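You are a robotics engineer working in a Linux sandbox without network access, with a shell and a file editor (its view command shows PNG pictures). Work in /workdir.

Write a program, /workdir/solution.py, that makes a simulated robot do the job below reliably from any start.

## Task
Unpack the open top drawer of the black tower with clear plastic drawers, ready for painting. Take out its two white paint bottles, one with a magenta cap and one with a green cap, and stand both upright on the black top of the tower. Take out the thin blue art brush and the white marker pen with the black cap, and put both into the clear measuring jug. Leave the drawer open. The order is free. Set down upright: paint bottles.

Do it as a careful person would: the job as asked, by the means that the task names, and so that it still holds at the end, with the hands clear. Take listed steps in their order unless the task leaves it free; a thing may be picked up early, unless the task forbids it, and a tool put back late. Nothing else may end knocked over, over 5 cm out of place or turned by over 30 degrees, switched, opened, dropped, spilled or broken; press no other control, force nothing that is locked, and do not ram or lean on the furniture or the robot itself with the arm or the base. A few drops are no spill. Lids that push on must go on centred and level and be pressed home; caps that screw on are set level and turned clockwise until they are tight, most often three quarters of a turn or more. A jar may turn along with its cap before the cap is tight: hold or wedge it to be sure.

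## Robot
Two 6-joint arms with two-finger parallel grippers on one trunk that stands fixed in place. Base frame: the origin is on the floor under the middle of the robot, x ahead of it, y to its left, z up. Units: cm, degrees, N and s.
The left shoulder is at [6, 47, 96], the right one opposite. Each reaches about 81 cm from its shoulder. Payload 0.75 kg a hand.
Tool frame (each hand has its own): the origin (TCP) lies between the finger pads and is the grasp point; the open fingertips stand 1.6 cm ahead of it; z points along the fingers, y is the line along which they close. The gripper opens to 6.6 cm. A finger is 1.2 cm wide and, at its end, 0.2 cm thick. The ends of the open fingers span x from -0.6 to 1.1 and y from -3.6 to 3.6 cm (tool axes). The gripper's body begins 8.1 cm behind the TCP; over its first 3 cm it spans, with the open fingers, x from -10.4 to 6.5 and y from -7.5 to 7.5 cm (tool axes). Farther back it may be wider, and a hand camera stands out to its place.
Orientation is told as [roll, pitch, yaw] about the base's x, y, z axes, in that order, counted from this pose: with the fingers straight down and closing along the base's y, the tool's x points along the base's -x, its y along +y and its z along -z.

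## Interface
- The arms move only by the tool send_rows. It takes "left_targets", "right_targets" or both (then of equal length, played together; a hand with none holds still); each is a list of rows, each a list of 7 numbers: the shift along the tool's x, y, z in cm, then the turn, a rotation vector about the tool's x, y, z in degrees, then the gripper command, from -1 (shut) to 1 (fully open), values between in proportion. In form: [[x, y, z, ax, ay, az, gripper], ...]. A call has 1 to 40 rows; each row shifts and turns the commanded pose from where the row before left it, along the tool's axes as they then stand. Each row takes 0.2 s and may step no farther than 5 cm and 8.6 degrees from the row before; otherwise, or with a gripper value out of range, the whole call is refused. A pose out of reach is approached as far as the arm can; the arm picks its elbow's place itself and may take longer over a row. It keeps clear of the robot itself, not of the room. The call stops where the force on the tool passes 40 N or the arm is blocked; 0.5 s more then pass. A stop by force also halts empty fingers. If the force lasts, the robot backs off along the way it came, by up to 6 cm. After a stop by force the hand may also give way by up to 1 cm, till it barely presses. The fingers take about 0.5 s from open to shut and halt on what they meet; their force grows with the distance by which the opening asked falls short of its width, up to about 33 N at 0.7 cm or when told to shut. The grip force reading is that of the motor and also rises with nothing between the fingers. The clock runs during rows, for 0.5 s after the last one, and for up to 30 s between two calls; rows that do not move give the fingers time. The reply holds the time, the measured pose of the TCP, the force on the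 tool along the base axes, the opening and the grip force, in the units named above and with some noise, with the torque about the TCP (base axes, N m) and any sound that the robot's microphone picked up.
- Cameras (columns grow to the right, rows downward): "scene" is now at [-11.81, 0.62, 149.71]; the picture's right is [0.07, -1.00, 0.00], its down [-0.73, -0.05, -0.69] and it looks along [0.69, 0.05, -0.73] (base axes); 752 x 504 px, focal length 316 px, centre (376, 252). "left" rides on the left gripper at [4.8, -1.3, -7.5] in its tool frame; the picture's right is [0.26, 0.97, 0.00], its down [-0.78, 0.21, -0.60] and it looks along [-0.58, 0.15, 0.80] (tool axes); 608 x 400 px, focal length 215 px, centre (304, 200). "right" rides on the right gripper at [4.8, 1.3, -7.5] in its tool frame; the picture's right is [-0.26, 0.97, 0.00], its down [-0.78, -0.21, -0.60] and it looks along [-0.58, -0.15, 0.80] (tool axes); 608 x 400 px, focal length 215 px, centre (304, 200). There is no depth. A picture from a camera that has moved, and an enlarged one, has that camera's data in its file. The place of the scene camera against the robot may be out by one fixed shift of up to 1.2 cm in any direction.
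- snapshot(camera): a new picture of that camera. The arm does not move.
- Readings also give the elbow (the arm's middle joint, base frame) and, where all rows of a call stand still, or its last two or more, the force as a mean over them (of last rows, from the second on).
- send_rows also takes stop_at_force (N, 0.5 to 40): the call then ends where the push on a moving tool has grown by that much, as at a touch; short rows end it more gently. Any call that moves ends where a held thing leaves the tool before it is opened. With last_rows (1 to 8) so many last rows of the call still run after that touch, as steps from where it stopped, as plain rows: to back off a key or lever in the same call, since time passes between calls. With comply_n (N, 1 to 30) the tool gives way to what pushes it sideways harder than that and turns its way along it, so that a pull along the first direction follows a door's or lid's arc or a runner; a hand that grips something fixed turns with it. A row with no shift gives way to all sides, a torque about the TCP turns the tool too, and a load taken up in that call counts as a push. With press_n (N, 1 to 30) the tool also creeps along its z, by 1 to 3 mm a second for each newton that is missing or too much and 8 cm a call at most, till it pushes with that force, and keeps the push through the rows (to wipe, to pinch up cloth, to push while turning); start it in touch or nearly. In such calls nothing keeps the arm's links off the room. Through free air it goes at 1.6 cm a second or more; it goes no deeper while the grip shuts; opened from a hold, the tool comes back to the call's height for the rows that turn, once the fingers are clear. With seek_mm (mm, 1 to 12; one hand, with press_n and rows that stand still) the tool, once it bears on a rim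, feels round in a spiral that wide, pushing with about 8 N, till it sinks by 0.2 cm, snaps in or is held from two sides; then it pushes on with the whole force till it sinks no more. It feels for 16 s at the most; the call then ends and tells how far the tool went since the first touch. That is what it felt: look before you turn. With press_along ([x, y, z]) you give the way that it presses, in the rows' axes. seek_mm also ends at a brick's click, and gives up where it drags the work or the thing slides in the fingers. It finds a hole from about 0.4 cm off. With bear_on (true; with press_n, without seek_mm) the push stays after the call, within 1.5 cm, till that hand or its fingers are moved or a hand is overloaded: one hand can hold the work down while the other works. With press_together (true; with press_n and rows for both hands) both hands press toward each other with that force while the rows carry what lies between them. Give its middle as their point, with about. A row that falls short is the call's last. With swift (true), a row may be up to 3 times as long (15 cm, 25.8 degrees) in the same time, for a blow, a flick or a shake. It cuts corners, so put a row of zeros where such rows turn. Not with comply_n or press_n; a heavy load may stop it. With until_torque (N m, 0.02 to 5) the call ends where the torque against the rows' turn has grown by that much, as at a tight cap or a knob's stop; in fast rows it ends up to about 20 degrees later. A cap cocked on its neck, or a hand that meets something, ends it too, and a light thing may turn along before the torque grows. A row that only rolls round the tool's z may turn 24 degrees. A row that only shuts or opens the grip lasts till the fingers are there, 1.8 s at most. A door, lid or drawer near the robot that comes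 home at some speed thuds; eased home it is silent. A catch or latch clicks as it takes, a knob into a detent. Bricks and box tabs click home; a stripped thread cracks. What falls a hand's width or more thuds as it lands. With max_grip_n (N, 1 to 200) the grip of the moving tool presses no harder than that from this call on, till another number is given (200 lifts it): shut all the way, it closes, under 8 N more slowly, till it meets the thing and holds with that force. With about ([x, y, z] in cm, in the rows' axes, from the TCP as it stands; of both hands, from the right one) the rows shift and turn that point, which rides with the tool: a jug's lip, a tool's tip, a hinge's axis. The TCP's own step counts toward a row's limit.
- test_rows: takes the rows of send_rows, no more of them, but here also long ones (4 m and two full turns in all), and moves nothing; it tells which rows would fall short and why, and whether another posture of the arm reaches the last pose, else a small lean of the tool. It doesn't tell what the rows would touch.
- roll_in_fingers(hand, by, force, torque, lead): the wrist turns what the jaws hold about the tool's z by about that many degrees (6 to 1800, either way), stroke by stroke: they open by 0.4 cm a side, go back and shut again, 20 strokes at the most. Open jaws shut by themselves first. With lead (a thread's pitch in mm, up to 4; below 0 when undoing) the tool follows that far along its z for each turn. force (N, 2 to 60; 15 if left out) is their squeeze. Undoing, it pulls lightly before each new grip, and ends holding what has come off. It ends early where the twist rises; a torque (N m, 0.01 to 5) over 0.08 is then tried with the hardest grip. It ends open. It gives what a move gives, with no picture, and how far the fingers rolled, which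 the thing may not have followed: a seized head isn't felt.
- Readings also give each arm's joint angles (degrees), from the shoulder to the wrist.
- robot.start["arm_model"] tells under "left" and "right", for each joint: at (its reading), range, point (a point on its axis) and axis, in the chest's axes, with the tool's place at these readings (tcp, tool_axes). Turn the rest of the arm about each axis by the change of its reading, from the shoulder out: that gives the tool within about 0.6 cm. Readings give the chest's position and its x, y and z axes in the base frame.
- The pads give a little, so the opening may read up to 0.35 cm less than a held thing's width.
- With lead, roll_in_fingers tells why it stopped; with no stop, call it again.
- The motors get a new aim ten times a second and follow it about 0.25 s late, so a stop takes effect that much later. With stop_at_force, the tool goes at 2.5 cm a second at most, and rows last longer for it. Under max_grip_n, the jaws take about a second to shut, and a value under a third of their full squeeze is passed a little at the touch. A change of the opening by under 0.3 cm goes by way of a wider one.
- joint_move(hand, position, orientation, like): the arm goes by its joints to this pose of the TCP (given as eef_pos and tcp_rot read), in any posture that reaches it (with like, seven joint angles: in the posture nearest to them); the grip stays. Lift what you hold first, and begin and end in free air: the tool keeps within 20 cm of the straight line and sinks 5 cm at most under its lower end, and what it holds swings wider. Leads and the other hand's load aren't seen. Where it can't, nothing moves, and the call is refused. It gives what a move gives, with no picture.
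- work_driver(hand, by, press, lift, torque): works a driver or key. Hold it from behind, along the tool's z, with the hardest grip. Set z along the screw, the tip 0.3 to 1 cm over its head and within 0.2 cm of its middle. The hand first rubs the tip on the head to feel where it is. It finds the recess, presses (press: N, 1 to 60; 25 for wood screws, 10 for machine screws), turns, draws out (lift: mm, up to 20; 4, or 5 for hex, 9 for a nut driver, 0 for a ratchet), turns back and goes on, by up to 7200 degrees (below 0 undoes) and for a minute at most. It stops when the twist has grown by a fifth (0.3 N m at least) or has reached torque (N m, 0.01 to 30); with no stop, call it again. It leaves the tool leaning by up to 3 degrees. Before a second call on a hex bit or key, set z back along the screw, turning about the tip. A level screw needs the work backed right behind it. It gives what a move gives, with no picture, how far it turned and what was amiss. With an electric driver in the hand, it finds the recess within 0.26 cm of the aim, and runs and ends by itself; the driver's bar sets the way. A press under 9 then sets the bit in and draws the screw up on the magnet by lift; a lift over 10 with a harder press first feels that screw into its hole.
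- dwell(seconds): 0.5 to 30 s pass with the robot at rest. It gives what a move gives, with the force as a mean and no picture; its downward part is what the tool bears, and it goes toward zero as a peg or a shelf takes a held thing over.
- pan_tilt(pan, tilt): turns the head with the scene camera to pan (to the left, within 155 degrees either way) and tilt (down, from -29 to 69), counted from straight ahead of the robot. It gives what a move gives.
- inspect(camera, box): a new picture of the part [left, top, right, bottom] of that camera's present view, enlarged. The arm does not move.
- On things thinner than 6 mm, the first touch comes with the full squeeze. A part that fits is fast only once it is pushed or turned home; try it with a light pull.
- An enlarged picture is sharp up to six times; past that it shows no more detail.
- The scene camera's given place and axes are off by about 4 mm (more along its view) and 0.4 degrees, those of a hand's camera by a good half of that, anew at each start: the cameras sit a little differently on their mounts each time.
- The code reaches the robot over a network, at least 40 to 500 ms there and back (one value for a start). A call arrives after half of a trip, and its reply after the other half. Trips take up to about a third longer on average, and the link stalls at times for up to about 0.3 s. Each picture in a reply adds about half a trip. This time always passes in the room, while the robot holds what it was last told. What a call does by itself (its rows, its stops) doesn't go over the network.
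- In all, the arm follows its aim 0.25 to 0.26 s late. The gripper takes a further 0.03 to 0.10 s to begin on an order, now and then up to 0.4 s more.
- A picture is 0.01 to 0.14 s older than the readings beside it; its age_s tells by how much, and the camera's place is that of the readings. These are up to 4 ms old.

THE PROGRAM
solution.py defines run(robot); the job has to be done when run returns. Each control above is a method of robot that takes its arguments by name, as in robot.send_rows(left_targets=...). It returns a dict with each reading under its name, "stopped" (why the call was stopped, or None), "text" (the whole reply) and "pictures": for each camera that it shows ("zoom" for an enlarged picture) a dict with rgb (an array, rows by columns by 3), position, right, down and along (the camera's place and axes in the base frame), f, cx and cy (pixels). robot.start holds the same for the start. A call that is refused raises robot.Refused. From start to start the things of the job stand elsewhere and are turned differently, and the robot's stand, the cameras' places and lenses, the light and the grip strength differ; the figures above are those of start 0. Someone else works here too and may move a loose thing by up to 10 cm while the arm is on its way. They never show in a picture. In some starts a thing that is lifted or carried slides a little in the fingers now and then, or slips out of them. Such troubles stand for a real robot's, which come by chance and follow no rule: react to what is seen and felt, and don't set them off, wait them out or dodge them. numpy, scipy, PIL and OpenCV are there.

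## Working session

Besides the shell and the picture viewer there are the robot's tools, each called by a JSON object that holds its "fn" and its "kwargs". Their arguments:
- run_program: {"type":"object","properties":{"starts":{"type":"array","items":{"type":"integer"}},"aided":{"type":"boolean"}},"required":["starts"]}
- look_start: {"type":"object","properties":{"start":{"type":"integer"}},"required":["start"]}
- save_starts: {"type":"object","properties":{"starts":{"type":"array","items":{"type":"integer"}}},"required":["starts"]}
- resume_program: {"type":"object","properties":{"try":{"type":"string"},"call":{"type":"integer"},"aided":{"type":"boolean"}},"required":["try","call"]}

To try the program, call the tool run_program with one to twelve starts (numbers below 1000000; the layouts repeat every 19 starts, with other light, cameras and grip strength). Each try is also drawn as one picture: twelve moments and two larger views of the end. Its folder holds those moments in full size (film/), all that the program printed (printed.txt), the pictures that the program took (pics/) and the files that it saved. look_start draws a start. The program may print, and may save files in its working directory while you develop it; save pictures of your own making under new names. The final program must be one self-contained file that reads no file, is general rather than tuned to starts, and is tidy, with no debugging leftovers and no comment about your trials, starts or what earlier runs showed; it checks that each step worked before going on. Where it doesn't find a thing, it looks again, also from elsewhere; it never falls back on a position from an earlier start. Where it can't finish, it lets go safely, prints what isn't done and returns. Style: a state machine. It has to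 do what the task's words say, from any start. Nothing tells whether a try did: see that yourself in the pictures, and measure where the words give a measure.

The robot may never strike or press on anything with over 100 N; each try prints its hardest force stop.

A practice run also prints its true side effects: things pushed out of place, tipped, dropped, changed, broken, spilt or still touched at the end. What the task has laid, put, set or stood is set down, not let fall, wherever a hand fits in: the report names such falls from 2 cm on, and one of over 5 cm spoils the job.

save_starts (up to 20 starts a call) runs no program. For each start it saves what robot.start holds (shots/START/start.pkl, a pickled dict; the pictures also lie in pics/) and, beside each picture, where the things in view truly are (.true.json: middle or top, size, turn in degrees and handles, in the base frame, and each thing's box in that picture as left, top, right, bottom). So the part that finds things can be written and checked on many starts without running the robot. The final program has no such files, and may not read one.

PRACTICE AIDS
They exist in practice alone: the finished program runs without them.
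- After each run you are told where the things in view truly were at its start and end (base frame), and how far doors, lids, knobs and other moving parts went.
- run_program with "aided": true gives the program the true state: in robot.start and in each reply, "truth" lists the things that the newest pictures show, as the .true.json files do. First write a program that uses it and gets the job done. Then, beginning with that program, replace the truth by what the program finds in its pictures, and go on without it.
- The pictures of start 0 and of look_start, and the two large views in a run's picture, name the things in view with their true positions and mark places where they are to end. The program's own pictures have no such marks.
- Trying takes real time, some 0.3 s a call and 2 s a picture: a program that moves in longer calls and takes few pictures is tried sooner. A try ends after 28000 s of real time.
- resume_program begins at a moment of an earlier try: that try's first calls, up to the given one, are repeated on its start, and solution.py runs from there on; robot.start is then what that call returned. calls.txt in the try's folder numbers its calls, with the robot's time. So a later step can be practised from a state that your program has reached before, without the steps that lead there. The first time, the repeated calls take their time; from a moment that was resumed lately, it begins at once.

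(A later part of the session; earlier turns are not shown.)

```bash
cd /workdir; ls; ls dev runs src; cat solution.py; wc -l src/* dev/prog.py
```

```text
dev
pics
runs
shots
solution.py
src
src_v1
start0
tools_sum.py
v
dev:
__pycache__
ba.npy
ba.py
ba2.py
build.py
dv.py
ed.py
edges.py
ev.py
lg.py
lib.py
o2.py
ov.py
prof.py
prog.py
sol_wrap.py
t1.py
t2.py
t_cal.py
t_cap.py
t_cup.py
t_det.py
t_fol.py
t_force.py
t_near.py
t_plan.py
t_sur.py
t_tower.py
tr.sh
tru.py
wrap.py

runs:
002_start0
003_start0
003_start1
004_start1
005_start0
006_start0
006_start19
007_start0
008_start0
009_start1
009_start2
009_start3
009_start4
010_start2

src:
a_base.py
b_plan.py
c_view.py
d_find.py
e_hand.py
f_job.py
import sys
sys.path.insert(0,'/workdir/dev')
import wrap
def run(robot):
    wrap.go(robot)
   225 src/a_base.py
   349 src/b_plan.py
   197 src/c_view.py
   254 src/d_find.py
    70 src/e_hand.py
   325 src/f_job.py
  1420 dev/prog.py
  2840 total
```

```bash
cd /workdir; cat src/a_base* src/b_plan*
```

```text
"""Unpack the open top drawer of the tower: bottles onto its top, marker and brush into the jug.

Lengths are in cm and angles in degrees. Places are given in the tower's frame: its origin is on
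the floor under the middle of the top, x points the way the drawer opens, and z points up.
"""
from copy import copy
from dataclasses import dataclass, replace

import cv2
import numpy as np
from scipy.sparse import csr_matrix
from scipy.sparse.csgraph import dijkstra
from scipy.spatial import cKDTree
from scipy.spatial.transform import Rotation

X, Y, Z = 0, 1, 2
UP = np.array([0.0, 0.0, 1.0])
RNG = np.random.default_rng(0)

# ---------------------------------------------------------------- shapes of the things

TOP_Z, TOP_UNDER, TOP_HALF = 88.0, 86.9, 19.5
FLOOR_Z, RIM_Z, DRAWER_HALF, DRAWER_LENGTH, OPEN_FRONT = 66.5, 86.6, 18.0, 37.4, 47.2
JUG_FOOT, JUG_RIM, JUG_HEIGHT, JUG_FLOOR, JUG_HANDLE = 5.0, 5.95, 14.5, 0.6, 9.5
CUP_FOOT, CUP_RIM, CUP_HEIGHT = 3.0, 4.05, 7.2


@dataclass(frozen=True)
class Kind:
    """A round thing; s runs along its axis from the foot, or from the plain end."""
    name: str
    bottle: bool
    length: float
    rest: float         # height of the axis when it lies
    hull: tuple         # capsules (s0, s1, radius) that enclose it
    grip: tuple         # places to hold it, counted from the end that goes down
    angles: range       # between its axis and the fingers

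    def width(self, s):
        return np.where(self.bottle & (s > 12.5), 3.1, 2 * self.rest)


BOTTLE_HULL = ((1.6, 9.9, 2.75), (12.5, 14.1, 1.85))
MAGENTA = Kind("magenta paint bottle", True, 15.2, 2.6, BOTTLE_HULL, (14.3,), range(15, 96, 8))
GREEN = replace(MAGENTA, name="green paint bottle")
MARKER = Kind("marker pen", False, 12.9, 0.95, ((0.6, 12.3, 1.0),), (11.4,), range(37, 80, 6))
BRUSH = Kind("art brush", False, 22.5, 0.45, ((0.3, 22.2, 0.45),), (13.0, 15.5), range(46, 95, 8))
KINDS = (MAGENTA, GREEN, MARKER, BRUSH)


@dataclass
class Thing:
    kind: Kind
    foot: np.ndarray
    axis: np.ndarray

    def at(self, s):
        return self.foot + np.multiply.outer(s, self.axis)

    def middle(self):
        return self.at(self.kind.length / 2)

    def moved(self, pose):
        return Thing(self.kind, apply(pose, self.foot), pose[:3, :3] @ self.axis)

    def upright(self):
        return self.axis[2] > 0.7

    def ground(self):
        return self.foot[2] - (0 if self.upright() else self.kind.rest)

    def away_from(self, other):
        ends = [0, self.kind.length]
        return norm(self.at(ends) - other.at(ends)).max()


# ---------------------------------------------------------------- poses (4 x 4, singly or stacked)

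def norm(v):
    return np.linalg.norm(v, axis=-1)


def unit(v):
    return v / np.maximum(norm(v), 1e-9)[..., None]


def vec(*parts):
    return np.stack(np.broadcast_arrays(*parts), -1).astype(float)


def polar(length, degrees, z=0.0):
    return vec(length * np.cos(np.radians(degrees)), length * np.sin(np.radians(degrees)), z)


def shift(v):
    v = np.asarray(v, float)
    pose = np.tile(np.eye(4), v.shape[:-1] + (1, 1))
    pose[..., :3, 3] = v
    return pose


def turn(axis, degrees):
    a = np.radians(degrees)
    pose = np.tile(np.eye(4), np.shape(a) + (1, 1))
    i, j = (axis + 1) % 3, (axis + 2) % 3
    pose[..., i, i] = pose[..., j, j] = np.cos(a)
    pose[..., j, i], pose[..., i, j] = np.sin(a), -np.sin(a)
    return pose


def twist(x):
    """The pose of a shift x[:3] and a rotation vector x[3:]."""
    x = np.array(x, float)
    pose = shift(x[..., :3])
    pose[..., :3, :3] = Rotation.from_rotvec(x[..., 3:], degrees=True).as_matrix()
    return pose


def untwist(pose):
    return np.concatenate([pose[..., :3, 3], Rotation.from_matrix(pose[..., :3, :3]).as_rotvec(degrees=True)], -1)


def frame(origin, z, y):
    """The pose at origin with this z axis, and its y axis as near to y as can be."""
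    x = unit(np.cross(y, z))
    pose = shift(origin + 0 * x)
    pose[..., :3, 0], pose[..., :3, 1], pose[..., :3, 2] = x, np.cross(z, x), z
    return pose


def apply(pose, points):
    if np.ndim(points) == 1:
        return pose[..., :3, :3] @ points + pose[..., :3, 3]
    return points @ np.swapaxes(pose[..., :3, :3], -1, -2) + pose[..., None, :3, 3]


def inv(pose):
    back = pose.copy()
    back[..., :3, :3] = np.swapaxes(pose[..., :3, :3], -1, -2)
    back[..., :3, 3] = -(back[..., :3, :3] @ pose[..., :3, 3:])[..., 0]
    return back


# ---------------------------------------------------------------- the arm

JOINT_LOW = np.array([-170, -100, 28, -168, 12, -168])
JOINT_HIGH = np.array([170, 66, 172, 168, 120, 168])
UPPER_ARM, FOREARM, HAND_LENGTH, OPENING = np.array([5.955, 0, 30]), 30.0, 20.0, 6.6


class Arm:
    """Kinematics of one arm, in the tower's frame, with the errors that the hand camera has shown.

    errors: shift and turn of the tower, offsets of the joints, shift and turn of the tool.
    """
    SPREAD = np.repeat([0.8, 0.4, 0.5, 1.5, 0.3, 2.0], 3)

    def __init__(self, hand, base):
        self.hand, self.base = hand, base
        self.shoulder = shift([6, 47 if hand == "left" else -47, 96])
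        self.signs = np.array([-1, 1, 1, -1, 1, -1]) if hand == "left" else np.ones(6)
        self.errors, self.doubt = np.zeros(18), np.diag(self.SPREAD ** 2)

    def joints(self, reading):
        return np.array(reading[self.hand + "_joint angles"])[[0, 1, 3, 4, 5, 6]] * self.signs

    def chain(self, q):
        """Elbow and tool in the robot's base frame, as the motors would read them."""
        q = np.moveaxis(q, -1, 0)
        elbow = self.shoulder @ turn(Z, q[0]) @ turn(Y, q[1]) @ shift(UPPER_ARM) @ turn(Y, q[2] - 90)
        wrist = elbow @ shift([FOREARM, 0, 0]) @ turn(X, q[3]) @ turn(Y, q[4]) @ turn(X, q[5])
        return elbow, wrist @ (turn(Y, 90) @ shift([0, 0, HAND_LENGTH]))

    def placed(self, errors):
        return shift(TOP_Z * UP) @ twist(errors[:6]) @ shift(-TOP_Z * UP) @ self.base

    def links(self, q, errors=None):
        """Elbow and tool where they truly are."""
        errors = self.errors if errors is None else errors
        elbow, tool = self.chain(q + errors[6:12])
        base = self.placed(errors)
        return base @ elbow, base @ tool @ twist(errors[12:])

    def tool(self, q):
        return self.links(q)[1]

    def solve(self, tool):
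        """Joint readings that bring the tool there, elbow up; NaN where there are none."""
        end = inv(self.placed(self.errors) @ self.shoulder) @ tool @ inv(twist(self.errors[12:]))
        wrist = end[..., :3, 3] - HAND_LENGTH * end[..., :3, 2]
        far, upper = np.clip(norm(wrist), 1, 60.5), norm(UPPER_ARM)
        waist = np.degrees(np.arctan2(wrist[..., 1], wrist[..., 0]))
        rise = np.arctan2(wrist[..., 2], norm(wrist[..., :2]))
        lift = np.degrees(rise + np.arccos((upper ** 2 + far ** 2 - FOREARM ** 2) / (2 * upper * far)))
        dip = np.degrees(np.arccos((FOREARM ** 2 + far ** 2 - upper ** 2) / (2 * FOREARM * far)) - rise)
        shoulder = np.degrees(np.arctan2(UPPER_ARM[2], UPPER_ARM[0])) - lift
        m = turn(Y, -dip) @ turn(Z, -waist) @ end @ turn(Y, -90)
        q = vec(waist, shoulder, dip - shoulder + 90, np.degrees(np.arctan2(m[..., 1, 0], -m[..., 2, 0])),
                np.degrees(np.arccos(np.clip(m[..., 0, 0], -1, 1))),
                np.degrees(np.arctan2(m[..., 0, 1], m[..., 0, 2]))) - self.errors[6:12]
        ok = (q > JOINT_LOW).all(-1) & (q < JOINT_HIGH).all(-1)
        return np.where(ok[..., None], q, np.nan)


# Balls (x, y, z, radius) that fill the hand, in the tool's frame; a finger's y counts from its pad.
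FINGER = np.array([[0.2, 0.15, 1.3, 0.35]] + [[0.15 + side * x, r, z, r] for side in (-1, 1) for x, z, r in
                  ((0.5, 0, 0.5), (0.8, -1.7, 0.85), (1.1, -3.5, 1.2), (1.4, -5.3, 1.3))])
PALM = np.array([[x, y, -8.5, 1.6] for x in (-0.5, 0.9) for y in (-6.2, -3.3, 0, 3.3, 6.2)]
                + [[4.9, 0, -8.6, 2.3]] + [[x, 0, -11.6, 2.8] for x in (-4, -6.8, -9.2)]
                + [[0, 0, z, 3.5] for z in (-11.5, -14.5, -17.5, -20)])
FOREARM_BALLS = np.array([[x, 0, 0, r] for x, r in ((27, 3.8), (24, 3.8), (21, 3.8), (17, 3), (13, 3), (8, 3.5))])


def finger_balls(gap):
    balls = np.tile(FINGER, np.shape(gap) + (2, 1))
    balls[..., 1] = (balls[..., 1] + np.asarray(gap)[..., None] / 2) * np.repeat([-1, 1], len(FINGER))
    return balls


def thing_balls(kind, foot, axis):
    s, r = np.array([(s, r) for a, b, r in kind.hull for s in np.linspace(a, b, int((b - a) / 1.6) + 2)]).T
    centres = foot[..., None, :] + s[:, None] * axis[..., None, :]
    return np.concatenate([centres, np.broadcast_to(r[:, None], centres.shape[:-1] + (1,))], -1)


# ---------------------------------------------------------------- what is in the way

def box_distance(points, low, high):
    low, high = np.array(low, np.float32), np.array(high, np.float32)
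    d = [np.maximum(low[i] - points[..., i], points[..., i] - high[i]) for i in range(len(low))]
    return np.sqrt(sum(np.maximum(x, 0) ** 2 for x in d)) + np.minimum(np.maximum.reduce(d), 0)


def line_distance(points, a, b):
    a, d = np.asarray(a, np.float32), np.subtract(b, a, dtype=np.float32)
    p = [points[..., i] - a[i] for i in range(len(a))]
    t = np.clip(sum(x * y for x, y in zip(p, d)) / (d @ d), 0, 1)
    return np.sqrt(sum((x - t * y) ** 2 for x, y in zip(p, d)))


class World:
    """The tower, the robot's own stand, the cups, the jug and the things as they were last seen."""

    def __init__(self, arm, front):
        self.arm, self.front = arm, front
        self.things, self.cups, self.jug, self.handles = {}, [], None, ()

    def in_drawer(self, points):
        return box_distance(points, (self.front - DRAWER_LENGTH, -DRAWER_HALF), (self.front, DRAWER_HALF))

    def on_top(self, points):
        return box_distance(points, (-TOP_HALF, -TOP_HALF), (TOP_HALF, TOP_HALF))

    def distance(self, points, without=None):
        points = points.astype(np.float32)
        height = points[..., 2]
        d = [height - FLOOR_Z,
             np.hypot(self.in_drawer(points), np.maximum(height - RIM_Z, 0)) - 0.2,
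             box_distance(points, (-TOP_HALF, -TOP_HALF, TOP_UNDER), (TOP_HALF, TOP_HALF, TOP_Z)),
             box_distance(points, (self.front, -9, 80), (self.front + 3, 9, RIM_Z)),
             box_distance(points, (-99, -99, 0), (24, -32, 199)), points[..., 0] + TOP_HALF,
             box_distance(apply(inv(self.arm.base).astype(np.float32), points), (-40, -61, 0), (19, 61, 84))]

        def section(foot):
            return vec(np.hypot(points[..., 0] - foot[0], points[..., 1] - foot[1]), height - TOP_Z)

        d += [box_distance(section(cup), (-9, 0), (CUP_RIM, CUP_HEIGHT)) - 1 for cup in self.cups]
        if self.jug is not None:
            d.append(line_distance(section(self.jug), (JUG_FOOT, 0), (JUG_RIM, JUG_HEIGHT)) - 0.2)
            for way in self.handles:
                bar = self.jug + polar(JUG_HANDLE - 0.3, way, 12.5)
                d.append(line_distance(points, bar, bar - 9 * UP) - 1.2)
                d.append(line_distance(points, bar, self.jug + polar(JUG_RIM + 1, way, 12.5)) - 1.1)
                d.append(line_distance(points, self.jug + polar(-5.6, way, 13), self.jug + polar(-6.6, way, 14)) - 0.6)
        d += [self.thing_distance(points, t) + (0 if t.kind.bottle else 0.7)
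              for t in self.things.values() if t.kind is not without]
        return np.minimum.reduce(d)

    def hulls(self, without, vessels):
        """Balls round the other bottles, which hide what lies behind them, and round the jug and the cups."""
        hulls = [thing_balls(t.kind, t.foot, t.axis) for t in self.things.values() if t.kind.bottle and t.kind is not without]
        sizes = [(cup, CUP_FOOT, CUP_RIM, CUP_HEIGHT) for cup in self.cups] + [(self.jug, JUG_FOOT, JUG_RIM, JUG_HEIGHT)]
        ways = np.arange(0, 360, 30)
        return hulls + [np.c_[foot + np.vstack([polar(low, ways), polar(high, ways, height)]), np.full(24, 0.3)]
                        for foot, low, high, height in sizes if vessels and foot is not None]

    @staticmethod
    def thing_distance(points, thing):
        return np.minimum.reduce([line_distance(points, thing.at(a), thing.at(b)) - r for a, b, r in thing.kind.hull])

    def clearance(self, q, gap, load=None, without=None, ground=None):
        """The least distance of arm, hand and load from all else; fingers and load may touch the ground."""
        elbow, tool = self.arm.links(q)
        parts = [(elbow, FOREARM_BALLS, False), (tool, PALM, False), (tool, finger_balls(gap), True)]
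        if load is not None:
            parts.append((tool, load, True))
        centres, radii = [], []
        for pose, balls, may_touch in parts:
            points = apply(pose, balls[..., :3])
            if may_touch and ground is not None:
                points[..., 2] = np.maximum(points[..., 2], ground + balls[..., 3] + 3)
            centres.append(points)
            radii.append(np.broadcast_to(balls[..., 3], points.shape[:-1]))
        return (self.distance(np.concatenate(centres, -2), without) - np.concatenate(radii, -1)).min(-1)


def risk(clearance):
    return 12 * np.exp(-np.maximum(clearance, -3) / 0.7)


def strain(q):
    """The cost of a nearly straight elbow, where the joints' friction reads as a large force."""
    return 3 * np.exp((44 - q[..., 2]) / 9)


# ---------------------------------------------------------------- ways through the free space

JOINT_LEVER = np.array([0.9, 0.8, 0.6, 0.22, 0.35, 0.2])      # cm of motion for a degree


def between(a, b, step=1.0):
    return np.linspace(a, b, int(norm((b - a) * JOINT_LEVER) / step) + 2)


def even(path, count):
    way = np.r_[0, np.cumsum(norm(np.diff(path, axis=0) * JOINT_LEVER) + 1e-6)]
    return np.stack([np.interp(np.linspace(0, way[-1], count), way, joint) for joint in path.T], 1)


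def plan_path(world, start, goal, gap, held=None, size=900):
    """Joint readings from start to goal that keep clear of everything, or None."""
    arm = world.arm
    load = None if held is None else thing_balls(held.kind, held.foot, held.axis)

    def clearance(q):
        return world.clearance(q, gap, load, held and held.kind)

    def toll(q):
        cost = 1 + 4 * risk(clearance(q)) + strain(q) + 3 * np.maximum(14 - q[..., 4], 0)
        if held is not None:
            tool = arm.tool(q)
            middle = apply(tool, held.middle())
            beside = np.minimum(world.in_drawer(middle), np.maximum(world.on_top(middle), middle[..., 0] - 22))
            cost += 0.4 * np.clip(beside + 6, 0, 12) + 0.1 * np.maximum(middle[..., 2] - 98, 0)
            if held.kind.bottle:
                cost += 25 * (1 - tool[..., 2, :3] @ held.axis)
        return cost

    def cost(paths):
        tolls = toll(paths)
        return (norm(np.diff(paths, axis=-2) * JOINT_LEVER) * (tolls[..., 1:] + tolls[..., :-1]) / 2).sum(-1)

    n = 5 * size
    base = start + np.clip(RNG.uniform(-0.6, 1.6, (n, 1)), 0, 1) * (goal - start)
    noise = (RNG.normal(size=(n, 6)) * [6, 6, 8, 16, 16, 16] + [2, 0, 16, 0, 0, 0]) * RNG.uniform(0.05, 1.2, (n, 1))
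    nodes = arm.solve(shift(noise[:, :3]) @ arm.tool(base) @ twist(noise * [0, 0, 0, 1, 1, 1]))
    nodes = nodes[np.isfinite(nodes[:, 0])]
    nodes = np.vstack([start, goal, nodes[clearance(nodes) > 0.5][:size]])
    tolls = np.minimum(toll(nodes), 25)
    length, j = cKDTree(nodes * JOINT_LEVER).query(nodes * JOINT_LEVER, min(len(nodes), 22))
    pairs = {tuple(sorted(p)) for p in zip(np.repeat(np.arange(len(nodes)), j.shape[1] - 1), j[:, 1:].ravel())}
    i, j = np.array(sorted(pairs | {(0, 1)})).T
    weight = norm((nodes[i] - nodes[j]) * JOINT_LEVER) * (tolls[i] + tolls[j]) / 2 + 1e-3
    index, tested = {pair: k for k, pair in enumerate(zip(i, j))}, np.zeros(len(i), bool)
    for _ in range(400):
        before = dijkstra(csr_matrix((weight, (i, j)), (len(nodes),) * 2), False, 1, True)[1]
        route = [0]
        while route[-1] != 1:
            route.append(before[route[-1]])
        edges = [k for k in (index[tuple(sorted(p))] for p in zip(route, route[1:])) if not tested[k]]
        if not edges:
            break
        edges = np.array(edges)
        count = int(norm((nodes[i[edges]] - nodes[j[edges]]) * JOINT_LEVER).max() / 1.5) + 3
        weight[edges] = cost(np.linspace(nodes[i[edges]], nodes[j[edges]], count, axis=1)) + 1e-3
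        tested[edges] = True

    count = int(np.clip(norm(np.diff(nodes[route], axis=0) * JOINT_LEVER).sum() / 1.8, 6, 70))
    path, t = even(nodes[route], count), np.linspace(0, 1, count)
    for _ in range(45):
        middle, width = RNG.uniform(0, 1), RNG.uniform(0.12, 0.5)
        first, last = np.searchsorted(t, [max(middle - width, 0), min(middle + width, 1)])
        piece = path[first:last + 1]
        if len(piece) > 2:
            bump = np.sin(np.linspace(0, np.pi, len(piece)))[:, None]
            straight = np.linspace(piece[0], piece[-1], len(piece))
            options = piece + bump * RNG.normal(size=(16, 1, 6)) / JOINT_LEVER * RNG.uniform(0.1, 1.2, (16, 1, 1))
            options[:3] = piece + np.reshape([0, 0.25, 0.7], (3, 1, 1)) * (straight - piece)
            options[3:, 1:-1] = np.clip(options[3:, 1:-1], JOINT_LOW, JOINT_HIGH)
            path[first:last + 1] = options[cost(options).argmin()]
            path = even(path, count)
    least = min(0.5, clearance(np.array([start, goal])).min() - 0.3)
    return path if clearance(even(path, 3 * count)).min() > least else None


# ---------------------------------------------------------------- where to take hold and to let go

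def backed(tool, distance):
    """The tool drawn back, partly along its own axis and partly upward."""
    return shift(np.asarray(distance)[..., None] * unit(0.5 * UP - tool[..., :3, 2])) @ tool


def rate(world, tools, gap, load=None, without=None, ground=None):
    """The risk of each row of poses (infinite where one is out of reach)."""
    q = world.arm.solve(tools)
    ok = np.isfinite(q).all((1, 2)) & (np.abs(np.diff(q, axis=1)).max((1, 2), initial=0) < 50)
    cost = np.full(len(tools), np.inf)
    if ok.any():
        gap = np.broadcast_to(gap, len(tools))[ok, None]
        load = load if load is None or load.ndim == 2 else load[ok, None]
        slack = np.minimum(q[ok] - JOINT_LOW, JOINT_HIGH - q[ok]).min((1, 2))
        room = world.clearance(q[ok], gap, load, without, ground).min(1)
        cost[ok] = risk(room) + strain(q[ok]).mean(1) + 1.5 * np.exp(-slack / 4)
    return cost


def effort(world, tools, start):
    return 0.012 * np.nan_to_num(norm((world.arm.solve(tools) - start) * JOINT_LEVER))


def evolve(cost_of, low, high, size, rounds=7):
    """For each row of limits, the cheapest parameters that random trials find, and their cost."""
    low, high = (x[:, None].astype(float) for x in np.broadcast_arrays(np.atleast_2d(low), high))
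    trials = RNG.uniform(low, high, (len(low), size, low.shape[2]))
    points, costs, rows = trials[:, :0], np.zeros((len(low), 0)), np.arange(len(low))[:, None]
    for k in range(rounds):
        points = np.hstack([points, trials])
        costs = np.hstack([costs, cost_of(trials.reshape(-1, low.shape[2])).reshape(len(low), -1)])
        best = np.argsort(costs, 1)[:, :max(2, size // 25 >> k)]
        points, costs = points[rows, best], costs[rows, best]
        trials = points[:, RNG.integers(best.shape[1], size=size // 4)]
        trials = np.clip(trials + RNG.normal(size=trials.shape) * (high - low) * 0.13 * 0.72 ** k, low, high)
    return points[:, 0], costs[:, 0]


class Choice:
    """Grasps of a thing and places to let go of it, as functions of rows of parameters.

    A grasp: side of the camera, place along the thing, angle to its axis, end that goes down,
    turn about its axis, room between the fingers.
    A put: two for the place, heading of the hand, two for the lean, height over the floor of the jug.
    """
    BACK = np.array([0, 3.0, 6.5])
    PUT_LOW, PUT_HIGH = np.array([-1, -1, -70, -1, -1, 0]), np.array([1, 1, 70, 1, 1, 3])

    def __init__(self, world, kind, spots):
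        self.world, self.kind, self.spots = world, kind, spots

    def grasps(self, thing, p):
        kind, upright = self.kind, thing.upright()
        other_end = (p[:, 3] > 0.5) & (not kind.bottle)
        along = np.where(other_end[:, None], -thing.axis, thing.axis)
        centre = thing.at(np.where(other_end, kind.length - p[:, 1], p[:, 1]))
        spin = p[:, 4] * (180 if upright else 28)
        tool = frame(centre, -along, (0, 1, 0) if upright else np.cross(along, UP)) @ turn(Z, spin)
        tool = tool @ turn(Y, p[:, 2]) @ turn(Z, 180 * p[:, 0])
        gap = np.minimum(kind.width(p[:, 1]) + p[:, 5], OPENING)
        cost = 2.5 * np.exp(-(p[:, 5] - 1) / 0.6)
        if not upright:
            tips = apply(tool, np.array([[x, 0, 1.6] for x in (-0.2, 0.5)]))[..., 2].min(1)
            sunk = np.maximum(thing.ground() + 0.1 - tips, 0) / np.maximum(-tool[:, 2, 2], 0.3)
            tool = tool @ shift(vec(0, 0, -sunk))
            cost += (spin / 14) ** 2 + np.where(tool[:, 2, 2] > -0.55, np.inf, 0) + 0.5 * other_end * (kind is BRUSH)
        return tool, gap, cost

    def grasp_cost(self, thing, p, motion=None):
        """With motion, for the thing as it will lie in the drawer after that."""
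        tool, gap, cost = self.grasps(thing, p)
        cost += risk((self.world.thing_distance(apply(tool, PALM[:, :3]), thing) - PALM[:, 3]).min(1))
        tool, ground = (tool, thing.ground()) if motion is None else (motion @ tool, FLOOR_Z)
        poses = np.concatenate([shift(3 * UP) @ tool[:, None], backed(tool[:, None], self.BACK)], 1)
        return cost + rate(self.world, poses, gap, None, self.kind, ground)

    def puts(self, foot, axis, p):
        """The thing's foot and axis are given in the tool's frame."""
        world, kind = self.world, self.kind
        if kind.bottle:
            place, along = vec(16 * p[:, 0], 16 * p[:, 1], TOP_Z), UP
            cost = self.spots(place)
        else:
            other_end = (norm(foot) < kind.length / 2)[..., None]
            foot, axis = np.where(other_end, foot + kind.length * axis, foot), np.where(other_end, -axis, axis)
            place = world.jug + vec(3.3 * p[:, 0], 3.3 * p[:, 1], JUG_FLOOR + 0.4 + p[:, 5])
            along = unit(vec(0.6 * p[:, 3], 0.6 * p[:, 4], 1))
            cost = 0.7 * p[:, 5] + 0.5 * p[:, 5] ** 2
        outward = unit((place - apply(world.arm.base, world.arm.shoulder[:3, 3])) * [1, 1, 0])
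        return frame(place, along, outward) @ turn(Z, p[:, 2]) @ inv(frame(foot, axis, UP)), cost

    def put_cost(self, foot, axis, p):
        tool, cost = self.puts(foot, axis, p)
        load, gap = thing_balls(self.kind, foot, axis), self.kind.width(-(foot * axis).sum(-1))
        cost += rate(self.world, shift(vec(0, 0, [0, 3.5])) @ tool[:, None], gap, load, self.kind, TOP_Z)
        return cost + rate(self.world, backed(tool[:, None], self.BACK[::2]), gap + 1.6, None, self.kind, TOP_Z)

    def best_put(self, held, start):
        def cost_of(p):
            return self.put_cost(held.foot, held.axis, p) + effort(self.world, self.puts(held.foot, held.axis, p)[0], start)

        p, cost = evolve(cost_of, self.PUT_LOW, self.PUT_HIGH, 1600, 9)
        return p[0], cost[0]

    def ways(self, thing):
        """Limits of the parameters for each way to hold the thing; a lying bottle is held by its middle."""
        places = (6.0, 8.0) if self.kind.bottle and not thing.upright() else self.kind.grip
        ways = [(side, s, angle) for side in (0, 1) for s in places for angle in self.kind.angles]
        return [np.hstack([ways, np.tile(x, (len(ways), 1))]) for x in ((0, -1, 1.2), (1, 1, 3.4))]

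    def later_costs(self, thing, p):
        """The cost of the best put that each of these grasps allows."""
        back = inv(self.grasps(thing, p)[0])
        foot, axis = apply(back, thing.foot), back[:, :3, :3] @ thing.axis

        def put_cost(trials):
            each = len(trials) // len(p)
            return self.put_cost(np.repeat(foot, each, 0), np.repeat(axis, each, 0), trials)

        return evolve(put_cost, np.tile(self.PUT_LOW, (len(p), 1)), self.PUT_HIGH, 240)[1]

    def best_grasp(self, thing):
        """Parameters of the grasp that serves best for both taking and putting, and its cost."""
        p, cost = evolve(lambda p: self.grasp_cost(thing, p), *self.ways(thing), 120, 6)
        good = np.argsort(cost)[:14]
        p, cost = p[good], cost[good] + self.later_costs(thing, p[good])
        return p[cost.argmin()], cost.min()

    def best_detour(self, thing):
        """A first grasp, the motion that lays the thing where a good grasp can follow, and the whole cost."""
        limits = [[(side, s, angle, *x) for side in (0, 1)]
                  for s, angle, x in ((2, 50, (0, -1, 1.2)), (self.kind.length - 2, 90, (1, 1, 3.4)))]
        first, cost = evolve(lambda p: self.grasp_cost(thing, p), *limits, 1200)
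        first, cost = first[cost.argmin()], cost.min()
        tool, gap, _ = (x[0] for x in self.grasps(thing, first[None]))
        held, (low, high) = thing.moved(inv(tool)), self.ways(thing)
        later = self.later_costs(thing, (low + high) / 2)
        good = np.argsort(later)[:5]

        def motion(p):
            return shift(vec(p[:, 6], p[:, 7], FLOOR_Z + self.kind.rest)) @ turn(Z, p[:, 8]) @ shift(-thing.middle())

        def second_cost(p):
            laid, load = (motion(p) @ tool)[:, None], thing_balls(self.kind, held.foot, held.axis)
            return (self.grasp_cost(thing, p, motion(p)) + np.abs(p[:, 8]) / 90
                    + rate(self.world, laid, gap, load, self.kind, FLOOR_Z)
                    + rate(self.world, backed(laid, self.BACK), gap, None, self.kind, FLOOR_Z))

        low, high = (np.hstack([a[good], np.tile(b, (5, 1))]) for a, b in ((low, (20, -13, -150)), (high, (42, 13, 150))))
        p, rest = evolve(second_cost, low, high, 900)
        best = (rest + later[good]).argmin()
        return first, motion(p)[best], cost + rest[best] + later[good][best]


def best_outlook(world, lens, scene, points, start, used):
    """Joint readings from which both cameras see these points, away from the places already used."""
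    arm, middle = world.arm, points.mean(0)

    def tools(p):
        return frame(p[:, :3], unit(middle - p[:, :3]), (0, 1, 0)) @ turn(Z, p[:, 3]) @ turn(X, -p[:, 4]) @ inv(lens.pose)

    def cost_of(p):
        eye, tool = p[:, None, :3], tools(p)
        seen = lens.sample(lens.open, lens.project(apply(inv(tool), points))) > 0
        passing = eye + (points - eye) * ((TOP_Z - eye[..., 2:]) / (points[:, 2:] - eye[..., 2:]))
        seen &= (points[:, 2] >= TOP_Z) | (world.on_top(passing) > 0)
        elbow = arm.links(np.nan_to_num(arm.solve(tool)))[0]
        balls = np.hstack([apply(elbow, FOREARM_BALLS[:, :3]), apply(tool, PALM[::2, :3])]) - scene.eye
        covered = (unit(balls) @ unit(points - scene.eye).T > np.cos(6 / norm(balls))[..., None]).any(1)
        cost = 30 * (1 - seen.mean(1)) + 30 * covered.mean(1) + 0.06 * norm(p[:, :3] - middle)
        cost += rate(world, tool[:, None], OPENING) + effort(world, tool, start)
        return cost + sum(8 * np.exp(-(norm(p[:, :3] - place) / 13) ** 2) for place in used)

    p = evolve(cost_of, (15, -25, 100, -180, 10), (65, 40, 140, 180, 30), 3000)[0]
    return arm.solve(tools(p)[0])
```

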